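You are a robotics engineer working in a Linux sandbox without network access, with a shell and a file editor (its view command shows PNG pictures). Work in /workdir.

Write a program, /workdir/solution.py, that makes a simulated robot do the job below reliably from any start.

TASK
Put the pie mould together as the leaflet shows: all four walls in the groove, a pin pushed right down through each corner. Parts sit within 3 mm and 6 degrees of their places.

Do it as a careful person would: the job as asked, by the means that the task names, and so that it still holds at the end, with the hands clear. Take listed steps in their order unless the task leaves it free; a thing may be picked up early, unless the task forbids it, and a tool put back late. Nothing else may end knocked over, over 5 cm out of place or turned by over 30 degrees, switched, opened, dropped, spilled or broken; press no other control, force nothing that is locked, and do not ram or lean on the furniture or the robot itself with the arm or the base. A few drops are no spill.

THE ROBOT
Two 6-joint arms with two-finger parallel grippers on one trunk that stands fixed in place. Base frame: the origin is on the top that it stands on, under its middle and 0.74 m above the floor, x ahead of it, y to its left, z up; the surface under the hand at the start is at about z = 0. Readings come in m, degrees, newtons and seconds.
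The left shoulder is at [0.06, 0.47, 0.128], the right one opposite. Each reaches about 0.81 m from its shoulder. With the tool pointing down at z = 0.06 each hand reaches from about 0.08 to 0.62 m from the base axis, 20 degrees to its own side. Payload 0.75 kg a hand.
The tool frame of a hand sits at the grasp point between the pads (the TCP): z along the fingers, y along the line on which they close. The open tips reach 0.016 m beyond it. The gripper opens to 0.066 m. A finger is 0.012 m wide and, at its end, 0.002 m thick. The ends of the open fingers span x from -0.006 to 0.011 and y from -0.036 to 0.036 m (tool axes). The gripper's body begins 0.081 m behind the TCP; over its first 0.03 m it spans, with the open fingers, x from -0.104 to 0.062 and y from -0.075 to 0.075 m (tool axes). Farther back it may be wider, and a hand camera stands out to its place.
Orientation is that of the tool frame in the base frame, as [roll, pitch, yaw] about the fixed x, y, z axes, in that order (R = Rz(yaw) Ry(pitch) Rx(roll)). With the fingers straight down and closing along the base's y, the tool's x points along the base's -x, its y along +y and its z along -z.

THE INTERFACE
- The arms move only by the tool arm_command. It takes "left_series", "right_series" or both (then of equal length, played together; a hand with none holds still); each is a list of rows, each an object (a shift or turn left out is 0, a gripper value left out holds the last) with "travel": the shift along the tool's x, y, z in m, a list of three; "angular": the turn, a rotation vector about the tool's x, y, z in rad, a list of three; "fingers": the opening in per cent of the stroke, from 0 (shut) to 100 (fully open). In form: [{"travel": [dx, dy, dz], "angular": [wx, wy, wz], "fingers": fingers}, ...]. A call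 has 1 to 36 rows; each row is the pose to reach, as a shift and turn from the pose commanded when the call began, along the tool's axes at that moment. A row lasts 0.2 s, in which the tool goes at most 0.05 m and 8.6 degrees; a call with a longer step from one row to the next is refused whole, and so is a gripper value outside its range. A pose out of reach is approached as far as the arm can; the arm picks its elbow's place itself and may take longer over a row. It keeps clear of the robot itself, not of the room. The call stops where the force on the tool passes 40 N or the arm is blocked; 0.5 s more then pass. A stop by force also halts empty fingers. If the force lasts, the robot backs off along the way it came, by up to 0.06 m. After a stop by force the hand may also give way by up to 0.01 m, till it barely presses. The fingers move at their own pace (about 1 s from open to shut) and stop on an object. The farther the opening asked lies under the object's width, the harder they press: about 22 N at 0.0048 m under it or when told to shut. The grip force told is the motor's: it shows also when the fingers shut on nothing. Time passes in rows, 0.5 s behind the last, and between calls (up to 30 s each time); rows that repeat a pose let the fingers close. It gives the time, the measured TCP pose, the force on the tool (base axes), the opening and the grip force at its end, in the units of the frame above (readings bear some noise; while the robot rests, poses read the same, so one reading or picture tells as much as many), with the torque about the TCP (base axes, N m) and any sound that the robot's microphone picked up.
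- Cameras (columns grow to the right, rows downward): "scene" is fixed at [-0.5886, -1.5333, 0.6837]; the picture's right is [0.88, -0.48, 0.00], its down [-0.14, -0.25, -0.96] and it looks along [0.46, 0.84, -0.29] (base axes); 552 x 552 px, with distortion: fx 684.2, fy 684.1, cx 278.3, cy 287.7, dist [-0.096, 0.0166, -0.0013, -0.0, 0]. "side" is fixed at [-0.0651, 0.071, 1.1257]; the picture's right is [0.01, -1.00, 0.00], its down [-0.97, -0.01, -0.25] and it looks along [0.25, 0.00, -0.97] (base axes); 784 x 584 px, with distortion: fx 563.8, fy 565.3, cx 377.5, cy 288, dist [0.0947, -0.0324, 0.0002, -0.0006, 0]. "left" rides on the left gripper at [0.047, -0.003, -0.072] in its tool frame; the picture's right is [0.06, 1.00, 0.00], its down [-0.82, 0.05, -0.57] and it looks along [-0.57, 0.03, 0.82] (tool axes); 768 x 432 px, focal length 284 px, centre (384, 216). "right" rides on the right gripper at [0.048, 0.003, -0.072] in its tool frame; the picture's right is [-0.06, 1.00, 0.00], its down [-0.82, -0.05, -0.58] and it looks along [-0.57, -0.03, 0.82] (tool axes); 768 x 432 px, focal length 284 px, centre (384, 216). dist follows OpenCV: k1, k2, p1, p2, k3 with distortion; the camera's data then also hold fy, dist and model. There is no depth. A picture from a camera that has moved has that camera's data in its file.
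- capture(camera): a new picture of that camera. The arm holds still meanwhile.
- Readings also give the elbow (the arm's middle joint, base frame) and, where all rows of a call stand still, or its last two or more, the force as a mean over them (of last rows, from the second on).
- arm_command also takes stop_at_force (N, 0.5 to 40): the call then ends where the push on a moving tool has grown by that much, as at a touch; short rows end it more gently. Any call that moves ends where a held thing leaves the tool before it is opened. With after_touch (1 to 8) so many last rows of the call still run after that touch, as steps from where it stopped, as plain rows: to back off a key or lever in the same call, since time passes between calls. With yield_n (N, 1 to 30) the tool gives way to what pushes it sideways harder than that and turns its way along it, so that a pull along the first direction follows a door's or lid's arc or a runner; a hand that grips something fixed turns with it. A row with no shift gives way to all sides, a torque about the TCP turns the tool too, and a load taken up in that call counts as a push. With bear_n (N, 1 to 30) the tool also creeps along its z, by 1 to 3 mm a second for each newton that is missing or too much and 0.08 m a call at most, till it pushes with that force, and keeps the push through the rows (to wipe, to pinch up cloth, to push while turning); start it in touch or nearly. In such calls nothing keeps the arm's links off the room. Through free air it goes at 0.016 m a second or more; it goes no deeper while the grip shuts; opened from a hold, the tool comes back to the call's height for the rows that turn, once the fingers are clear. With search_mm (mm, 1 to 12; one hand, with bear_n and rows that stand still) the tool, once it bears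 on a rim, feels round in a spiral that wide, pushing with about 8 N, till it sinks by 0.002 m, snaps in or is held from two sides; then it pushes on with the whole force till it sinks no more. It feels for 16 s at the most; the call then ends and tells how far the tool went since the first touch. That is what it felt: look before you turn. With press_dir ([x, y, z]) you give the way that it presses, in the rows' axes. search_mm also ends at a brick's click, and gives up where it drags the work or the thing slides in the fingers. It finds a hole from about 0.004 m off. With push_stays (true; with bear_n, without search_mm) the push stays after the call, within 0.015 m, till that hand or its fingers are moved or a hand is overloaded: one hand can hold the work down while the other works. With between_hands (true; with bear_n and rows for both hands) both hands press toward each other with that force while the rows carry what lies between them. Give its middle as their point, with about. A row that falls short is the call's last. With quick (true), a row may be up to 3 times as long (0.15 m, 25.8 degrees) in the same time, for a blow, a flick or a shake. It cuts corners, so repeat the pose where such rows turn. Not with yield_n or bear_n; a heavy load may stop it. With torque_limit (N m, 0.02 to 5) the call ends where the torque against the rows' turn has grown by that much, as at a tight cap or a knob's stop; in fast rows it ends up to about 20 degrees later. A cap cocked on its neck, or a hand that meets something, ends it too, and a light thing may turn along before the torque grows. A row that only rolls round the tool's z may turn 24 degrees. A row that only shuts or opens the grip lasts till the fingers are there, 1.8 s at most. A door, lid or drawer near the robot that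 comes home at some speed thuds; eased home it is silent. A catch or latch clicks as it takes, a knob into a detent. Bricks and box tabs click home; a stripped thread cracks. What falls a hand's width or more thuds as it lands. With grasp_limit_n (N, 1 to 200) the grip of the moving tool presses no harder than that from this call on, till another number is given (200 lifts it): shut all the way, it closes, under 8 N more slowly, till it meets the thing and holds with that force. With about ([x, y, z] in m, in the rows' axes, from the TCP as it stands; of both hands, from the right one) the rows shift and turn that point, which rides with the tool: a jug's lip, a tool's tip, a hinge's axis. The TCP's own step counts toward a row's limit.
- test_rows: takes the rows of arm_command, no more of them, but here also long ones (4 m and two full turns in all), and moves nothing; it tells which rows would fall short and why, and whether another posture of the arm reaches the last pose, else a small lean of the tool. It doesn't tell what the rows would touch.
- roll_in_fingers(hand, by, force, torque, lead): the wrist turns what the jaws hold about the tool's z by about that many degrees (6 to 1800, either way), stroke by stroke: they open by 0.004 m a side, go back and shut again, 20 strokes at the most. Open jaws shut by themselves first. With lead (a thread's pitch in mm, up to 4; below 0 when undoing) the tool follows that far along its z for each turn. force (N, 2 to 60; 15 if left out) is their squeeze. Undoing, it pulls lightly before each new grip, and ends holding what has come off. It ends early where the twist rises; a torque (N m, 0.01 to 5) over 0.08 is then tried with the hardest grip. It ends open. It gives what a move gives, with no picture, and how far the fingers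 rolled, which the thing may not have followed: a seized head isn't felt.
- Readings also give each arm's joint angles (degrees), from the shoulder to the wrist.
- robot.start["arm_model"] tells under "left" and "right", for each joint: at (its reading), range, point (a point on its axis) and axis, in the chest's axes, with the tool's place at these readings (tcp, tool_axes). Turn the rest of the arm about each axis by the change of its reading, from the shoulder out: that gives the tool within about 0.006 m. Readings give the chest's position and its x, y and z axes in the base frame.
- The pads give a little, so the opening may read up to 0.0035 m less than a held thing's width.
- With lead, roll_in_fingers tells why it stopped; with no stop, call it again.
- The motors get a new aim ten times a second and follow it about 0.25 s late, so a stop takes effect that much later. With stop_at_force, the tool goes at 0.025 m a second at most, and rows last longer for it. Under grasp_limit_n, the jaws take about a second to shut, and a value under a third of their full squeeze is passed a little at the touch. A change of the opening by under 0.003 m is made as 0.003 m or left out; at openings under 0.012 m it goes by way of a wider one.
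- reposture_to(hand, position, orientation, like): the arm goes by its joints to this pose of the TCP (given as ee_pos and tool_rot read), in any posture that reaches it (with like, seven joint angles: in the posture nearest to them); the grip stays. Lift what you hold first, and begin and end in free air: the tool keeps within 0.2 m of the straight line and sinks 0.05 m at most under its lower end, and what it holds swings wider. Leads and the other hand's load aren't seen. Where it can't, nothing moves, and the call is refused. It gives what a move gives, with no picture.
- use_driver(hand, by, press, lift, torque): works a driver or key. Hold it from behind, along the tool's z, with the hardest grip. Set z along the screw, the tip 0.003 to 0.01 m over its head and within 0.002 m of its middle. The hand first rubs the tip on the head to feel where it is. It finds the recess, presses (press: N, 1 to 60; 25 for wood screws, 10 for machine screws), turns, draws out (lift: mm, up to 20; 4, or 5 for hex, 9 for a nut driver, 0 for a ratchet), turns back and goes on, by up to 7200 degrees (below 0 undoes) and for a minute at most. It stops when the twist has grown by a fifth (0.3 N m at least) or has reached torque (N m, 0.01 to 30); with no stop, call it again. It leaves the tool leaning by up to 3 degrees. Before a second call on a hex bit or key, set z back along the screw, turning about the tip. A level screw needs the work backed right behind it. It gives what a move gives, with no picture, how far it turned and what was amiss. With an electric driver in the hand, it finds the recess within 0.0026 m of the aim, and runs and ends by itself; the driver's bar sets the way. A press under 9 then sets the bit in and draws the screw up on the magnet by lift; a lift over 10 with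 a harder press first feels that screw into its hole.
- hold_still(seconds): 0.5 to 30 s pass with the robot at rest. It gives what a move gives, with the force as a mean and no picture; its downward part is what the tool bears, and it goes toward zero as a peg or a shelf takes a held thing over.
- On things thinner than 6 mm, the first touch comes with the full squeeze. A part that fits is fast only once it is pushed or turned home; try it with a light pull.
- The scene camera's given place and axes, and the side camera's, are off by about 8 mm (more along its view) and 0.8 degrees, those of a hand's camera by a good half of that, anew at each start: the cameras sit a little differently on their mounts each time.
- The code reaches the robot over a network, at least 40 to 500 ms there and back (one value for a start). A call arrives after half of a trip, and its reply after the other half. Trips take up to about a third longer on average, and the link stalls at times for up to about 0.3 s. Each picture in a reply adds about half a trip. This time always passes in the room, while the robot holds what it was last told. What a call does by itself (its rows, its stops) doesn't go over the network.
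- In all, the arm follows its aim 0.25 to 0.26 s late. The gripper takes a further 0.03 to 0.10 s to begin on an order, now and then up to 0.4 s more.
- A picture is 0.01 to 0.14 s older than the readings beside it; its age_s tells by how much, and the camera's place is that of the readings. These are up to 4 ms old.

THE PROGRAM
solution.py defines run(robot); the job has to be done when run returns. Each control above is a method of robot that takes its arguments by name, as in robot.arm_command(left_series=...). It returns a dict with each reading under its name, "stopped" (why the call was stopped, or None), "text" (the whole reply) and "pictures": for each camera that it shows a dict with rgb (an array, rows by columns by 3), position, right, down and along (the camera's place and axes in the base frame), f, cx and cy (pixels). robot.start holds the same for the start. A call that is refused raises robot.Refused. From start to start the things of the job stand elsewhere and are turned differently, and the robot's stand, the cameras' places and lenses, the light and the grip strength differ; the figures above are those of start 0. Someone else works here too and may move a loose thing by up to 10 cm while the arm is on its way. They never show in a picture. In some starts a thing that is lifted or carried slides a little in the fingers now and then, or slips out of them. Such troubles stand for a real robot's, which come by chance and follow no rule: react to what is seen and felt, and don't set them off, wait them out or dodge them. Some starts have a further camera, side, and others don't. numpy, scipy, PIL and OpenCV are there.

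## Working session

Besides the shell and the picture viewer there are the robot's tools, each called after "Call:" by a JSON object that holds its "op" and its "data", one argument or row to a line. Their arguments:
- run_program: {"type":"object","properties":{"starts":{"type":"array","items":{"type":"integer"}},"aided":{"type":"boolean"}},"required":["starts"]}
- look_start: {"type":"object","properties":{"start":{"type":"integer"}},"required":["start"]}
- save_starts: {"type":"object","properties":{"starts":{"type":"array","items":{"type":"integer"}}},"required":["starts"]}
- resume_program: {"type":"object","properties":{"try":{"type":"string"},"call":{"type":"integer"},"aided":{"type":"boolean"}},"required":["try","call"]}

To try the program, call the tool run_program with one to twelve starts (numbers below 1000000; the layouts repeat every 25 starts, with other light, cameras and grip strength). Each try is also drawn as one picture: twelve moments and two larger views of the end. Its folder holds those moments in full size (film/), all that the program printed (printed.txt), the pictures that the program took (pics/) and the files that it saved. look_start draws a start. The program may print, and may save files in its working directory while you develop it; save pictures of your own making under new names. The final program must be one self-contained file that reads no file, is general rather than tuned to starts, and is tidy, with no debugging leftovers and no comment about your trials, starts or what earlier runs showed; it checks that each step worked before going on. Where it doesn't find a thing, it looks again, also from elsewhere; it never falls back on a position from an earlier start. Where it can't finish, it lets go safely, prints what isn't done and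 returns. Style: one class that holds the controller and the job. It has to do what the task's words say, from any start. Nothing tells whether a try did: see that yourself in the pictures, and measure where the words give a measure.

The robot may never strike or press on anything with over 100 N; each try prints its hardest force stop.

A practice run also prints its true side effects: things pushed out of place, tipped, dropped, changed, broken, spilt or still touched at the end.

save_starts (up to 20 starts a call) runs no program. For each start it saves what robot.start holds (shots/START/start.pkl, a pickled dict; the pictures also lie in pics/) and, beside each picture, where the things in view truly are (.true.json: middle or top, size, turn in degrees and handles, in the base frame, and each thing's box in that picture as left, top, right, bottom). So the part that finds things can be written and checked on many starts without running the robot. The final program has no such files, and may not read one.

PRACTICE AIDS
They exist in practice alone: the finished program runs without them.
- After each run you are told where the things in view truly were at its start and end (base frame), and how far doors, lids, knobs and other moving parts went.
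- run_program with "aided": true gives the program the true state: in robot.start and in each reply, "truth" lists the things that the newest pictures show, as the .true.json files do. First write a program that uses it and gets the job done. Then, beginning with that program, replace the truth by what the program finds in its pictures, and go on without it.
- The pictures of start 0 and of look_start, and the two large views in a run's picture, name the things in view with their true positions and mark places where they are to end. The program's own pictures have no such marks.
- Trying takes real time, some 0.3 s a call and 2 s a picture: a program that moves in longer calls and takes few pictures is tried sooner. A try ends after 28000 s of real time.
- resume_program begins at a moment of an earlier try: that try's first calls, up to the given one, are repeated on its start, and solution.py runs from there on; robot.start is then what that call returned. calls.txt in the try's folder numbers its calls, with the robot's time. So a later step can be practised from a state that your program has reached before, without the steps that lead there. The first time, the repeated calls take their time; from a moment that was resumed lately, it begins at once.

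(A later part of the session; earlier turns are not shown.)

```bash
cd /workdir; python tools/summ.py 036 | cut -c1-330; grep -h SWING runs/036*/log.txt | awk '{print $(NF-1)}' | tr '\n' ' '; echo; grep -B14 -A1 'slipped' runs/036_start79/log.txt | cut -c1-125 | tr -s ' ' | grep -v -e search -e ^truth; grep -m3 -e truth runs/036_start79/log.txt | grep -o "('short[^)]*)"; grep -h -B3 -A12 'has been moved' runs/036_start75/log.txt | cut -c1-125 | tr -s ' ' | head -5
```

```text
75 OK 1.9/1/1 slide 1 str 2 back 0 BAD 5 mis 2 halt 0 noent 0 leant 0 0.648 [fetch right pin 1 #248: the pin block has been moved] [seat_pin right pin 2 #308: the mouth of the corner is not to be seen] [seat_pin right pin 3 #361: the mouth of the corner is not to be seen]
76 OK 1.2/1/0 slide 1 str 5 back 0 BAD 3 mis 5 halt 0 noent 0 leant 0 0.626
77 OK 2.1/1/2 slide 1 str 4 back 0 BAD 7 mis 6 halt 0 noent 0 leant 0 0.633 [seat_wall left long wall 2 #191: the base is not where it was]
78 OK 1.1/1/0 slide 1 str 2 back 0 BAD 1 mis 1 halt 0 noent 0 leant 0 0.617
79 FAIL n8 ['short[-332  139   24] yaw48 tilt92', 'long [ 260 -123   52] yaw18 tilt0', 'long [ 240 -180   52] yaw18 tilt0', 'corne[-173   96   58] yaw33 tilt2', 'corne[-208  123   58] yaw33 tilt2', 'corne[-246  148   58] yaw34 tilt2', 'corne[-286  175   58] yaw34 tilt2'] 279.6/48/92 slide 1 str 0 back 0 BAD 23 mis 0 halt 0 noent
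80 OK 2.6/1/2 slide 1 str 6 back 0 BAD 4 mis 6 halt 0 noent 0 leant 0 0.608
81 OK 1.7/1/0 slide 1 str 4 back 0 BAD 3 mis 2 halt 0 noent 1 leant 0 0.606
82 OK 1.3/1/0 slide 1 str 2 back 0 BAD 0 mis 0 halt 0 noent 0 leant 0 0.619
83 OK 1.9/1/1 slide 1 str 4 back 0 BAD 5 mis 7 halt 0 noent 0 leant 0 0.620
84 OK 1.1/1/0 slide 1 str 2 back 0 BAD 1 mis 1 halt 0 noent 0 leant 0 0.635
85 OK 2.0/1/1 slide 1 str 2 back 0 BAD 2 mis 1 halt 0 noent 0 leant 0 0.635
86 OK 2.3/1/0 slide 2 str 3 back 0 BAD 3 mis 3 halt 0 noent 1 leant 0 0.607 [seat_wall left long wall 1 #135: long wall 1 does not go down into the groove] [seat_wall left long wall 1 #163: long wall 1 does not go down into the groove]
0.6 0.7 0. 0.9 0.6 0.1 1.2 0.8 0.8 0.4 0.4 0.3 1.6 0.4 -0.1 0. 0.1 -0.2 -0.3 -0.7 0.4 0. -0.3 0. 0. -0.8 0.1 -0.3 0. -0.1 -0.7 -0.2 -0.3 -0. 0. -0. 0.2 -0. -0. 0.3 0.2 0.4 0.4 -0. -0.1 0.7 0. 0.1 
>> fetch left short wall 2 #65
 f l 17 err [-1.1 -0.4 -0.3 -0.2 -0.2 -0.5] [ 0.7 -1.2 0.4] 0.0338 z 0.169 e 128 
 o19 l narrow rack m 0.76 n 247 |x| 0.6 d [ 0.5 0.4 -0.1 0.1 -0.4 0.1] 
 o19 l short wall 2 m 0.71 n 109 |x| 0.5 d [-0.1 0. 0.2 0. 0. 0. ] 
 f l 9 err [ 2. -0.3 -0.2 -0.2 -0.2 0.1] [-1. 0.3 2. ] 0.0338 z 0.119 e 135 
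 o20 l narrow rack m 0.67 n 238 |x| 0.4 d [ 0.1 0.1 -0. -0.1 -0.1 -0. ] 
 o20 l short wall 2 m 0.54 n 112 |x| 0.4 d [ 0. -0. 0.1 -0. -0. -0. ] 
 f l 8 err [ 2. -0.5 -0. -0. -0. 0.7] [0.5 0.4 1.4] 0.0338 z 0.072 e 141 
 f l 3 err [ 0.6 -0.3 -0.5 0. -0.3 0. ] [ 0.3 -1.3 -0.8] 0.0338 z 0.071 e 141 
 o21 l narrow rack m 0.63 n 212 |x| 0.6 d [ 0.2 -0.3 -0.1 0.1 -0.2 0.1] 
 o21 l short wall 2 m 0.51 n 105 |x| 1.1 d [ 0. -0. 0.3 -0. 0. -0. ] 
 trim [-0.2 -0.2 1.2 -0.2 -0.2 -0. ]
 grip l (0, 6) 0.0018 [ 0. -1. 0.]
!! SETBACK short wall 2 has slipped out of the fingers
--
 f l 8 err [-0. -0.3 1. -0. 0. 0.2] [ 0.1 -0.4 0.8] 0.034 z 0.072 e 142 
 o24 l narrow rack m 0.60 n 214 |x| 0.8 d [-1. 0. 0.4 -0.1 0. -0.1] 
 o24 l short wall 2 m 0.48 n 106 |x| 0.5 d [ 0. 0. 0.1 -0. 0. -0. ] 
 f l 3 err [ 0.3 1.3 -1.4 0.1 -0. -0. ] [0.2 0.2 0.5] 0.034 z 0.071 e 142 
 f l 3 err [ 0.2 1.7 -0.4 0.4 -0. -0. ] [-0.2 1.4 -0.1] 0.034 z 0.070 e 142 
 f l 3 err [-1.3 0.2 -0.4 -0. 0.3 -0.2] [-1. -0.2 0.5] 0.034 z 0.070 e 142 
 f l 3 err [-0.4 -0.9 -0.1 -0. 0.1 -0.3] [-0.1 0. 0.2] 0.034 z 0.070 e 142 
 f l 3 err [ 0.1 -1.1 -0.2 -0.3 0. 0. ] [ 1.6 -0.6 0.2] 0.034 z 0.070 e 142 
 trim [ 0.1 -0.7 -0.1 -0.5 0.4 -0. ]
 grip l (0, 6) 0.0018 [ 0. -2.4 2. ]
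 f l 13 err [-0.7 1.9 -1.7 0.4 0. -0.2] [ 0.7 0.6 -2.5] 0.0018 z 0.123 e 135 
 o25 l short wall 2 m 0.62 n 71 |x| 0.6 d [ 2.4 -0.3 0.9 -0.2 -1.4 0.2] 
 f l 6 err [-1.2 1.7 -1.1 -0. 0.1 -0.2] [ 0.3 -0.5 -0.9] 0.0025 z 0.172 e 128 
>> seat_wall left short wall 2 #93
!! SETBACK short wall 2 has slipped out of the fingers
('short', [0.088, 0.264, 0.052], 70.0, 0)
('short', [0.16, 0.15, 0.044], 17.0, 0)
('short', [0.23, 0.408, 0.037], -68.0, 102)
('short', [0.16, 0.15, 0.044], 17.0, 0)
('short', [0.217, 0.422, 0.024], -30.0, 92)
('short', [0.16, 0.15, 0.044], 17.0, 0)
 search r pin block merit 1.18 m 0.41 n 386 at [ 33. -167.] 85
 o63 r pin block m 0.30 n 159 |x| 2.3 d [ 4. -1.5 4. -0.3 -1.1 0.2] BAD
 o63 r pin block m 0.58 n 149 |x| 2.0 d [-2.6 0.8 4. 0. -0.5 0. ] 
!! SETBACK the pin block has been moved
truth [('mould', [0.165, -0.06, 0.007], 88.0, 0), ('short', [0.168, 0.032, 0.044], 178.0, 0), ('long ', [0.128, -0.059, 0.04
```

```bash
cd /workdir; wc -l src/*.py; cat src/a_geom.py src/d_arm.py
```

```text
   66 src/a_geom.py
  159 src/b_shapes.py
  237 src/c_vision.py
   99 src/d_arm.py
  249 src/e_core.py
   92 src/f_plan.py
   95 src/g_find.py
  392 src/h_job.py
 1389 total
import itertools
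import math
from types import SimpleNamespace

import cv2
import numpy as np
from scipy.spatial.transform import Rotation

MM = 0.001
DEG = math.pi / 180
X, Y, Z = np.eye(3)
inv = np.linalg.inv
norm = np.linalg.norm


# ---------------------------------------------------------------- rigid motions

def turn(vector):
    return cv2.Rodrigues(np.asarray(vector, float))[0]


def turn_vector(rotation):
    return Rotation.from_matrix(rotation).as_rotvec()


def frame(position=(0, 0, 0), rotation=np.eye(3)):
    pose = np.eye(4)
    pose[:3, :3], pose[:3, 3] = rotation, position
    return pose


def level(x, y, z=0.0, yaw=0.0):
    return frame((x, y, z), turn(Z * yaw))


def motion(six):
    return frame(six[:3], turn(six[3:]))


def six_of(pose):
    return np.r_[pose[:3, 3], turn_vector(pose[:3, :3])]


HALF_TURN = level(0, 0, 0, math.pi)


def nearer(pose):
    """A pose or its half turn about its own z, whichever is turned less."""
    return max((pose, pose @ HALF_TURN), key=np.trace)


def carry(pose, points):
    return np.asarray(points) @ pose[:3, :3].T + pose[:3, 3]


def yaw_of(pose):
    return math.atan2(pose[1, 0], pose[0, 0])


def wrap(angle, period=2 * math.pi):
    return (angle + period / 2) % period - period / 2


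def spread(shift, angle):
    """Standard deviations of a motion, from millimetres and degrees."""
    return np.r_[np.broadcast_to(shift, 3) * MM, np.broadcast_to(angle, 3) * DEG]


# ---------------------------------------------------------------- the arms

SHOULDERS = {'left': np.array([0.06, 0.47, 0.128]), 'right': np.array([0.06, -0.47, 0.128])}
UPPER_ARM, FOREARM, HAND_LENGTH = np.array([0.06, 0, 0.3]), 0.3, 0.1997
JOINT_LIMITS = np.radians([(-175, -104, 2, -175, -105, -175), (175, 70, 178, 175, 126, 175)])


def links(hand, q):
    """The frames of the elbow, the wrist and the tool for six joint angles."""
    upper = turn(Z * q[0]) @ turn(Y * q[1])
    elbow = frame(SHOULDERS[hand] + upper @ UPPER_ARM, upper @ turn(Y * q[2]))
    wrist = elbow @ frame(Z * FOREARM, turn(Z * q[3]) @ turn(Y * q[4]))
    return elbow, wrist, wrist @ level(0, 0, HAND_LENGTH, q[5])


def forward(hand, q):
    return links(hand, q)[2]


def backward(hand, pose):
    """The joint angles for a tool pose, elbow up and wrist bent down; the nearest stretch if it is out of reach."""
    wrist = pose[:3, 3] - HAND_LENGTH * pose[:3, 2] - SHOULDERS[hand]
    span, upper, crook = norm(wrist), norm(UPPER_ARM), math.atan2(UPPER_ARM[0], UPPER_ARM[2])
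    bend = math.acos(np.clip((span ** 2 - upper ** 2 - FOREARM ** 2) / (2 * upper * FOREARM), -1, 1))
    lean = math.atan2(norm(wrist[:2]), wrist[2]) - math.atan2(FOREARM * math.sin(bend), upper + FOREARM * math.cos(bend))
    waist = math.atan2(wrist[1], wrist[0])
    rest = (turn(Z * waist) @ turn(Y * (lean + bend))).T @ pose[:3, :3]
    return np.array([waist, lean - crook, bend + crook, math.atan2(rest[1, 2], rest[0, 2]),
                     math.acos(np.clip(rest[2, 2], -1, 1)), math.atan2(rest[2, 1], -rest[2, 0])])


def friction_band(hand, q):
    """How far each joint's aim may differ from its angle before it moves; the shoulder's grows with the reach."""
    reach = norm((forward(hand, q)[:3, 3] - SHOULDERS[hand])[:2])
    return np.radians([0.25, 0.05 + 1.25 * reach, 0.45, 0.08, 0.06, 0.2])


def eased(steps):
    """Shares of a way in about that many even steps, with a gentle end."""
    sizes = np.r_[np.ones(int(steps) + 1), 0.6, 0.25]
    return np.cumsum(sizes) / sizes.sum()


def rows_between(hand, start, end):
    """Joint angles from start (left out) to end, in the fewest steps that each fit into one row of a call."""
    for count in itertools.count(2):
        steps = np.linspace(start, start + wrap(end - start), count)
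        poses = np.array([forward(hand, q) for q in steps])
        motions = np.array([six_of(pose) for pose in inv(poses[:-1]) @ poses[1:]])
        if norm(motions[:, :3], axis=1).max() < 0.042 and norm(motions[:, 3:], axis=1).max() < 7.2 * DEG:
            return steps[1:]


def plan_error(pose, goal, point):
    """How a pose differs from a goal as seen from above: the shift of a point of it, and 50 mm for each radian."""
    return np.r_[(carry(pose, point) - carry(goal, point))[:2], 0.05 * turn_vector(pose[:3, :3] @ goal[:3, :3].T)[2]]


def pointing_down(position, yaw=0.0, tilt=0.0):
    """A tool pose with the camera behind the fingers, which face yaw and are tilted forward."""
    return frame(position, turn(Z * yaw) @ turn(-Y * tilt) @ np.diag([-1.0, 1.0, -1.0]))


def hand_balls(opening):
    """Balls (centre and radius, tool frame) that hold the gripper and a margin round it."""
    half = opening / MM / 2
    sided = np.array([(3, half + 1, 10, 10), (0, half + 8, -15, 20), (0, half + 10, -45, 30), (2, 39, -91, 47)])
    middle = [(-85, 0, -118, 39), (40, 0, -88, 32), (0, 0, -150, 65), (0, 0, -210, 66)]
    return np.vstack([sided, sided * (1, -1, 1, 1), middle]) * MM


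def crowding(poses, balls, obstacles):
    """For each pose, a cost for how deep its balls reach into obstacles, each a pose, a box and a rounding."""
    centres = np.einsum('...ij,mj->...mi', poses[..., :3, :3], balls[:, :3]) + poses[..., None, :3, 3]
    cost = np.zeros(poses.shape[:-2])
    for pose, (low, high), rounding in obstacles:
        local = carry(inv(pose), centres)
        depth = balls[:, 3] + rounding - norm(local - np.clip(local, low, high), axis=-1)
        cost += (np.maximum(depth.max(-1), 0) / (10 * MM)) ** 2
    return cost


def strain(hand, poses):
    """For each tool pose, a cost that passes 1 near full stretch, the waist or the roll's end, or with the elbow far out."""
    wrist = poses[..., :3, 3] - HAND_LENGTH * poses[..., :3, 2] - SHOULDERS[hand]
    span, radius = norm(wrist, axis=-1), norm(wrist[..., :2], axis=-1)
    facing = -poses[..., :2, 0] / norm(poses[..., :2, 0], axis=-1, keepdims=True)
    roll = np.arccos(np.clip((facing * wrist[..., :2]).sum(-1) / radius, -1, 1))
    opening = np.arccos(np.clip((span ** 2 + UPPER_ARM @ UPPER_ARM - FOREARM ** 2) / (2 * span * norm(UPPER_ARM)), -1, 1))
    lean = np.arctan2(radius, wrist[..., 2]) - opening - math.atan2(UPPER_ARM[0], UPPER_ARM[2])
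    elbow = np.abs(SHOULDERS[hand][1] + UPPER_ARM[2] * np.sin(lean) * wrist[..., 1] / radius)
    excess = np.array([(span - 0.55) / 0.025, (0.13 - radius) / 0.03, (roll - 135 * DEG) / (15 * DEG), (elbow - 0.62) / 0.02])
    return (np.maximum(excess, 0) ** 2).sum(0) + 0.03 * roll


ROBOT_PARTS = [(frame(), (-0.1 * Z, 0.04 * Z), 0.054), (frame((0.011, 0, 0.06), turn(-20 * DEG * Y)), (0 * Z, 0.7 * Z), 0.028),
               *[(frame(shoulder * (1, 1, 0)), (0 * Z, 0.14 * Z), 0.05) for shoulder in SHOULDERS.values()]]
```

```bash
cd /workdir; cat src/e_core.py src/f_plan.py
```

```text
# ---------------------------------------------------------------- the controller and the job

HANDS = ('left', 'right')
OTHER = {'left': 'right', 'right': 'left'}
STATIONS = ('base', 'wide rack', 'pin block', 'narrow rack')
STROKE, HELD_WIDTH = 0.066, (0.0012, 0.006)
JOINT_ERROR = np.radians([1.5, 1.5, 2, 2.5, 2.5, 2.5])
POSTURE_ERROR = spread(1.3, 0.7)
STATION_ERROR = spread((25, 25, 0.1), (0.05, 0.05, 5))
NUDGE = spread((2, 2, 0), (0, 0, 1.2))
SLIDE = spread((1.8, 0.2, 6), (0.3, 4, 0.3))
PERCH = spread((2, 0, 0.5), (0, 0.3, 0))
STIR, TIPPED = 2.8 * MM, 2.6 * DEG
GROOVE_DEPTH, MOUTH_HEIGHT = (BASE_TOP - GROOVE_FLOOR) * MM, (GROOVE_FLOOR + WALL_HEIGHT - BLOCK_FLOOR) * MM

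# Where each kind of part is kept and where it belongs (a wall's y points out of the mould), and how it is handled.
KINDS = {
    'short wall': SimpleNamespace(
        store='narrow rack', slots=[level(0, s * RACK_SLOT * MM, RACK_TOP * MM) for s in (1, -1)],
        seats=[level(s * CORNER_X * MM, 0, GROOVE_FLOOR * MM, -s * math.pi / 2) for s in (1, -1)],
        play=spread((1.5, 0.5, 0.2), (1.5, 0.2, 1)), half=0.0305, grasp=(0, 0, 0.058), clear=0.05, opening=0.034, rim=0.0165, hover=0.05),
    'long wall': SimpleNamespace(
        store='wide rack', slots=[level(0, s * RACK_SLOT * MM, RACK_TOP * MM) for s in (1, -1)],
        seats=[level(0, s * CORNER_Y * MM, GROOVE_FLOOR * MM, (1 - s) * math.pi / 2) for s in (1, -1)],
        play=spread((1.5, 0.5, 0.2), (1.5, 0.2, 0.5)), half=0.0855, grasp=(-0.05, 0, 0.058), clear=0.05, opening=0.034, rim=0.0165, hover=0.092),
    'pin': SimpleNamespace(
        store='pin block', slots=[level(x * MM, 0, BLOCK_FLOOR * MM) for x in BLOCK_HOLES],
        seats=[level(a * CORNER_X * MM, b * CORNER_Y * MM, BLOCK_FLOOR * MM) for a, b in ((1, 1), (-1, -1), (1, -1), (-1, 1))],
        play=spread((1, 1, 0.2), (2, 2, 5)), grasp=(-0.0045, 0, 0.099), clear=0.035, opening=0.025, rim=0.03, hover=0.092)}
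TILTS = np.radians([0, 10, 20])

SIDES = {'left': 1, 'right': -1}
RESTS = {hand: pointing_down((0.28, side * 0.47, 0.3)) for hand, side in SIDES.items()}
LOOKOUTS = [(hand, pointing_down((x, side * y, z), -side * yaw * DEG))
            for x, y, z, yaw in ((0.15, 0.33, 0.34, 80), (0.17, 0.17, 0.32, 75), (0.24, 0.28, 0.33, 25), (0.13, 0.3, 0.3, 125))
            for hand, side in SIDES.items()]


class MouldJob:
    """Keeps one joint estimate of the arms' errors and of all things' poses, and builds the mould with it."""

    def __init__(self, robot):
        self.robot = robot
        self.things, self.mean, self.cover = {}, np.zeros(0), np.zeros((0, 0))
        self.arms, self.hands, self.seated, self.mislaid = {}, {}, {}, set()
        self.backdrops = itertools.cycle(((0.45, 0.7), (0.6, 1.0), (0.35, 0.9), (0.7, 0.6)))
        for hand in HANDS:
            arm = self.arms[hand] = SimpleNamespace(load=None, opening=STROKE)
            self.read(hand, robot.start)
            arm.aim, arm.leads = arm.q, np.outer((-1, 1), friction_band(hand, arm.q))
            self.attach(hand + ' joints', None, frame(), JOINT_ERROR)
            self.attach(hand, hand + ' joints', frame(), POSTURE_ERROR)
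            self.attach(hand + ' fingers', hand, frame(), np.zeros(6))

    # ------------------------------------------------------------ the estimate

    def attach(self, name, parent, within, sigma, model=None, pivot=None):
        """Say that a thing lies at a pose within its parent, give or take a motion about the pivot."""
        if name not in self.things:
            self.things[name] = SimpleNamespace(at=np.arange(6) + len(self.mean), model=model)
            self.mean, self.cover = np.pad(self.mean, (0, 6)), np.pad(self.cover, (0, 6))
        thing = self.things[name]
        thing.parent, thing.before = parent, within if pivot is None else pivot
        thing.after = inv(thing.before) @ within
        self.mean[thing.at] = self.cover[thing.at] = self.cover[:, thing.at] = 0
        self.doubt(name, sigma)

    def doubt(self, name, sigma):
        at = self.things[name].at
        self.cover[at, at] += sigma ** 2

    def pose(self, name, state=None):
        if name is None:
            return frame()
        state, thing = self.mean if state is None else state, self.things[name]
        if name.endswith(' joints'):
            hand = name.split()[0]
            return forward(hand, self.arms[hand].q + state[thing.at])
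        return self.pose(thing.parent, state) @ thing.before @ motion(state[thing.at]) @ thing.after

    def between(self, origin, name, state=None):
        return inv(self.pose(origin, state)) @ self.pose(name, state)

    def lineage(self, name):
        return [] if name is None else [name] + self.lineage(self.things[name].parent)

    def sensitivity(self, origin, name):
        """How the pose of a thing, seen from another, changes with the state."""
        back, slope = inv(self.between(origin, name)), np.zeros((6, len(self.mean)))
        for link in set(self.lineage(origin)) ^ set(self.lineage(name)):
            for index in self.things[link].at:
                state = self.mean.copy()
                state[index] += 1e-4
                slope[:, index] = six_of(back @ self.between(origin, name, state)) / 1e-4
        return slope

    def observe(self, view, name, group=(), least=0.33, mishaps=()):
        """Fit a thing, with a group of things that go with it, to a view; take the result in if it matches well.

        A mishap is a motion of the thing with a doubt about it, which is taken in if it explains the view clearly better."""
        pose, slope, at = self.between(view.camera, name), self.sensitivity(view.camera, name), self.things[name].at
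        members = [(self.things[member].model, self.between(name, member)) for member in (name, *group)]
        others = [(thing.model, self.between(view.camera, other)) for other, thing in self.things.items()
                  if thing.model and other != name and other not in group]
        expected = slope @ self.cover @ slope.T + np.diag(spread(0.1, 0.04) ** 2)
        result = fit(view, pose, members, others, expected)
        for shift, sigma in mishaps:
            rival = fit(view, pose @ shift, members, others, expected + (slope[:, at] * sigma ** 2) @ slope[:, at].T)
            if rival.score > result.score + 3.5 and rival.match >= least:
                self.things[name].after = self.things[name].after @ shift
                self.doubt(name, sigma)
                return self.observe(view, name, group, least)
        result.good = result.match >= least and result.seen >= 8
        if result.good:
            gain = self.cover @ slope.T @ inv(expected)
            for _ in range(3):
                self.mean += gain @ six_of(inv(self.between(view.camera, name)) @ result.pose)
            self.cover -= gain @ (expected - result.cover) @ gain.T
        return result

    # ------------------------------------------------------------ the cameras

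    def look(self, camera):
        view = make_view(self.robot.capture(camera=camera)['pictures'][camera])
        view.camera = camera + ' camera'
        if view.camera not in self.things:
            if camera in HANDS:
                mount = inv(forward(camera, self.arms[camera].q)) @ view.pose
                self.attach(view.camera, camera, mount, spread((4, 4, 9), 0.5))
            else:
                self.attach(view.camera, None, view.pose, spread((6, 6, 12), 0.8))
        return view

    def calibrate(self, hand):
        """Find how the camera sits on the hand from the outline of the open fingers."""
        view = self.look(hand)
        view.blocked[:] = 0
        self.things[hand + ' fingers'].model = 'fingers'
        return self.observe(view, hand + ' fingers', least=0.5).good

    # ------------------------------------------------------------ moving

    def read(self, hand, reply):
        arm = self.arms[hand]
        rotation = Rotation.from_euler('xyz', reply[hand + '_tool_rot'], degrees=True).as_matrix()
        arm.q = backward(hand, frame(reply[hand + '_ee_pos'], rotation))
        arm.width, arm.force = reply[hand + '_width'], np.array(reply[hand + '_force'])

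    def command(self, hand, aims, opening=None):
        """Send rows of joint aims, and let the hand's own error fade with the way that it went."""
        arm, rows = self.arms[hand], []
        back, before = inv(forward(hand, arm.aim)), arm.q
        arm.opening = arm.opening if opening is None else opening
        for aim in aims:
            step = six_of(back @ forward(hand, aim)).tolist()
            rows.append({'travel': step[:3], 'angular': step[3:], 'fingers': min(100.0, 100 * arm.opening / STROKE)})
        reply = self.robot.arm_command(**{hand + '_series': rows})
        self.read(hand, reply)
        halted = reply['stopped'] or 'out of reach' in reply['text']
        arm.aim = arm.q + arm.leads.mean(0) if halted else aims[-1]
        kept, at = math.exp(-norm(arm.q - before) / 0.8), self.things[hand].at
        self.mean[at] *= kept
        self.cover[at] *= kept
        self.cover[:, at] *= kept
        self.doubt(hand, POSTURE_ERROR * math.sqrt(1 - kept ** 2) + spread(0.05, 0.03))
        if arm.load and arm.width < HELD_WIDTH[0]:
            raise RuntimeError(f'{arm.load} has slipped out of the fingers')
        return not halted

    def joints_for(self, hand, pose):
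        """The joint readings at which the tool truly has a pose."""
        own = motion(self.mean[self.things[hand].at])
        return backward(hand, pose @ inv(own)) - self.mean[self.things[hand + ' joints'].at]

    def follow(self, hand, path, opening=None, free=True):
        """Go through joint readings, leading each joint by its friction. In free air, learn the leads from the miss."""
        arm, aims, joints = self.arms[hand], [self.arms[hand].aim], np.arange(6)
        anchor, lead, way = arm.q, arm.aim - arm.q, np.zeros(6, int)
        widening = friction_band(hand, path[-1]) - friction_band(hand, arm.q)
        arm.leads = arm.leads + np.outer((-1, 1), widening)
        moved, far = np.zeros(6, bool), np.abs(path[-1] - arm.q) > 1.5 * DEG
        for q in path:
            going = np.abs(q - anchor) > 0.06 * DEG
            way, anchor, moved = np.where(going, q > anchor, way), np.where(going, q, anchor), moved | going
            lead = np.where(going, arm.leads[way, joints], lead)
            aims.extend(rows_between(hand, aims[-1], q + lead))
        calls = np.array_split(aims[1:], math.ceil((len(aims) - 1) / 36))
        if not all(self.command(hand, rows, opening) for rows in calls):
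            return False
        if free and np.abs(arm.q - path[-1]).max() > 3 * DEG:
            arm.aim = arm.q + arm.leads.mean(0)
        elif free:
            band = friction_band(hand, arm.q)
            arm.leads[way, joints] = np.where(moved, arm.aim - arm.q, arm.leads[way, joints])
            middle = arm.leads[way, joints] - (2 * way - 1) * band
            arm.leads = np.where(far, middle + np.outer((-1, 1), band), arm.leads)
            drift = arm.leads.mean(0) - np.clip(arm.leads.mean(0), -2 * DEG, 2 * DEG)
            arm.aim, arm.leads = arm.aim - drift, arm.leads - drift
        return True

    def line(self, hand, goal, pace=0.02):
        """Joint readings along a straight line of the tool, at most pace apart."""
        start = self.pose(hand)
        shift, swing = goal[:3, 3] - start[:3, 3], turn_vector(goal[:3, :3] @ start[:3, :3].T)
        return [self.joints_for(hand, frame(start[:3, 3] + share * shift, turn(share * swing) @ start[:3, :3]))
                for share in eased(max(norm(shift) / pace, norm(swing) / (6 * DEG)))]

    def miss(self, hand, goal, reach=0.0):
        """How far the tool is from a goal: the shift of a point reach beyond it, and 100 mm for each radian."""
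        error = inv(goal) @ self.pose(hand)
        return norm(carry(error, Z * reach) - Z * reach) + 0.05 * norm(turn_vector(error[:3, :3]))

    def settle(self, hand, goal, within=1.0 * MM, reach=0.0, pace=0.02, opening=None):
        """Go straight to a pose in free air, and correct till the readings put the tool there."""
        for _ in range(5):
            if not self.follow(hand, self.line(hand, goal, pace), opening):
                return False
            if self.miss(hand, goal, reach) < within:
                return True
        return False

    def wrist_steps(self, hand, point):
        """The wrist's joint steps (columns) that shift a point of the tool frame along x and y, and turn the tool about z."""
        q, now = self.arms[hand].q, self.pose(hand)
        moved = [now @ inv(forward(hand, q)) @ forward(hand, q + step) for step in np.eye(6)[3:] * 1e-4]
        return np.vstack([np.zeros((3, 3)), inv(np.array([plan_error(pose, now, point) for pose in moved]).T / 1e-4)])

    def dipped(self, hand, point, height):
        """The joint readings and the tool's pose once the shoulder alone has brought a point of the tool frame to a height."""
        q, now = self.arms[hand].q, self.pose(hand)
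        place = carry(now, point)
        lowered = q + np.eye(6)[1] * (place[2] - height) / norm((place - SHOULDERS[hand])[:2])
        return lowered, now @ inv(forward(hand, q)) @ forward(hand, lowered)

    def trim(self, hand, goal, point, dip=False):
        """Bring a point of the tool frame over its place at a goal, or where a dip takes it there, by the wrist alone."""
        for tolerance in np.linspace(0.45, 1.6, 14) * MM:
            error = plan_error(self.dipped(hand, point, carry(goal, point)[2])[1] if dip else self.pose(hand), goal, point)
            if norm(error) < tolerance:
                break
            change = self.wrist_steps(hand, point) @ -error
            if np.abs(change).max() > 8 * DEG:
                raise RuntimeError(f'the {hand} hand does not reach its place')
            self.follow(hand, [self.arms[hand].q + share * change for share in eased(0)])

    def grip(self, hand, opening, rows=4):
        self.command(hand, [self.arms[hand].aim] * rows, opening)

    # ------------------------------------------------------------ planning

    def obstacles(self, without=()):
        loads = [arm.load for arm in self.arms.values()]
        return ROBOT_PARTS + [(self.pose(name) @ SHAPES[thing.model].lean, SHAPES[thing.model].bounds, 0.0)
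                              for name, thing in self.things.items()
                              if thing.model not in (None, 'fingers', 'mouth') and name not in loads and name not in without]

    def balls(self, hand):
        """The balls of a gripper and of the lower edge of what it holds."""
        arm = self.arms[hand]
        balls = hand_balls(arm.opening)
        if arm.load:
            (low, _, _), (high, _, _) = SHAPES[self.things[arm.load].model].bounds
            points = carry(self.between(hand, arm.load), np.outer(np.linspace(low, high, 9), X))
            balls = np.vstack([balls, np.c_[points, np.full(len(points), 0.025)]])
        return balls

    def travel(self, hand, goal, opening=None):
        """Swing to a pose, over or round whatever is in the way."""
        start, end = backward(hand, self.pose(hand)), backward(hand, goal)
        length = max(norm(self.pose(hand)[:3, 3] - goal[:3, 3]) / 0.022, np.abs(end - start).max() / (6 * DEG))
        shares = np.sin(np.linspace(0, math.pi / 2, int(length * 1.3) + 4)[1:]) ** 2
        plain = np.array([forward(hand, start + share * (end - start)) for share in shares])
        arch = np.sin(shares * math.pi)[:, None] ** 0.6
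        inward = (SHOULDERS[hand] - plain[:, :3, 3]) * (1, 1, 0)
        ways = [(lift, pull) for lift in (0, 0.02, 0.04, 0.07, 0.11) for pull in (0, 0.15, 0.3)]
        routes = np.array([plain] * len(ways))
        for route, (lift, pull) in zip(routes, ways):
            route[:, :3, 3] += arch * (lift * Z + pull * inward)
        costs = (crowding(routes, self.balls(hand), self.obstacles()) + strain(hand, routes)).sum(1) + np.dot(ways, (10, 3))
        return self.follow(hand, [self.joints_for(hand, pose) for pose in routes[costs.argmin()]], opening)

    def park(self, hand):
        """Bring a hand back to its own side, clear of the other's work."""
        if self.miss(hand, RESTS[hand]) > 0.06:
            self.travel(hand, RESTS[hand])

    def awkwardness(self, hand, places, kind, obstacles, hover=None):
        """For places of a part, the cost of holding it there and above: axes for the tilt and the side are added."""
        holds = np.array([[side @ pointing_down(kind.grasp, 0, tilt) for side in (frame(), HALF_TURN)] for tilt in TILTS])
        low = places[..., None, None, :, :] @ holds
        high, balls = frame((hover or kind.hover) * Z) @ low, hand_balls(kind.opening)
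        costs = strain(hand, high) + crowding(low, balls, obstacles) + crowding(high, balls, obstacles)
        return costs + TILTS[:, None] * 0.6, holds

    def choose_grasp(self, hand, part, seat):
        """The tool's pose on a part that suits both where the part is and where it goes."""
        kind, obstacles = KINDS[self.things[part].model], self.obstacles([part])
        here, holds = self.awkwardness(hand, self.pose(part), kind, obstacles, 0.105)
        there, _ = self.awkwardness(hand, self.pose('base') @ seat, kind, obstacles)
        costs = here + there.min(1, keepdims=True)
        return holds[np.unravel_index(costs.argmin(), costs.shape)]

    def site_costs(self, sites):
        """How hard it would be to build the mould with its base at each of these poses."""
        obstacles, costs = self.obstacles(self.family('base')), 0
        for model, kind in KINDS.items():
            seated, _ = self.awkwardness(self.hands[model], sites[:, None] @ np.array(kind.seats), kind, obstacles)
            costs = costs + seated.min((2, 3)).max(1)
        return costs

    def family(self, name):
        return [name] + [other for other, thing in self.things.items() if thing.parent == name and thing.model in KINDS]

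    def plan_slide(self):
        """The hand, its pose on the base's lip and the base's way to a better site; None if it lies well enough."""
        start, obstacles = self.pose('base'), self.obstacles(self.family('base'))
        best, plan = self.site_costs(start[None])[0] - 0.5, None
        if best < 0.5:
            return None
        x, y, yaw = start[0, 3], start[1, 3], yaw_of(start)
        moves = np.array([(to_x - x, to_y - y, swing) for to_x in np.arange(0.1, max(x, 0.2) + 0.01, 0.015)
                          for to_y in np.arange(-0.09, 0.091, 0.015) for swing in np.radians(np.arange(-90, 91, 10))])
        sites = np.array([level(x + dx, y + dy, 0, yaw + swing) for dx, dy, swing in moves])
        rim = oblong(106, 51, 7, 0, step=20)[:, :3]
        rim = np.c_[np.vstack([rim, np.array([(a * 106, b * 51, 7) for a in (1, -1) for b in (1, -1)]) * MM]), np.full(len(rim) + 4, 0.016)]
        costs = self.site_costs(sites) + 3 * crowding(sites, rim, obstacles) + 3 * norm(moves[:, :2], axis=1) + 0.3 * np.abs(moves[:, 2])
        shares, allowed = np.linspace(0, 1, 37), crowding(start, rim, obstacles)
        lips = np.array([side @ pointing_down((0, -0.0435, 0.021), facing) for side in (frame(), HALF_TURN) for facing in (0, math.pi)])
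        for index in np.argsort(costs)[:60]:
            dx, dy, swing = moves[index]
            for bow, timing in [(bow, timing) for bow in (0, 0.03, 0.06) for timing in (1, 0.5, 2)]:
                way = np.array([level(x + s * dx + bow * math.sin(s * math.pi), y + s * dy, 0, yaw + swing * s ** timing) for s in shares])
                cost = costs[index] + 3 * max(crowding(way, rim, obstacles).max() - allowed, 0) + 3 * bow
                for hand in [hand for hand in HANDS if cost < best and not self.arms[hand].load]:
                    held = way[:, None] @ lips
                    effort = (strain(hand, frame(0.03 * Z) @ held) + crowding(held, hand_balls(0.01), obstacles)).max(0)
                    if cost + 0.5 * effort.min() < best:
                        best, plan = cost + 0.5 * effort.min(), (hand, lips[effort.argmin()], way)
        return plan
```

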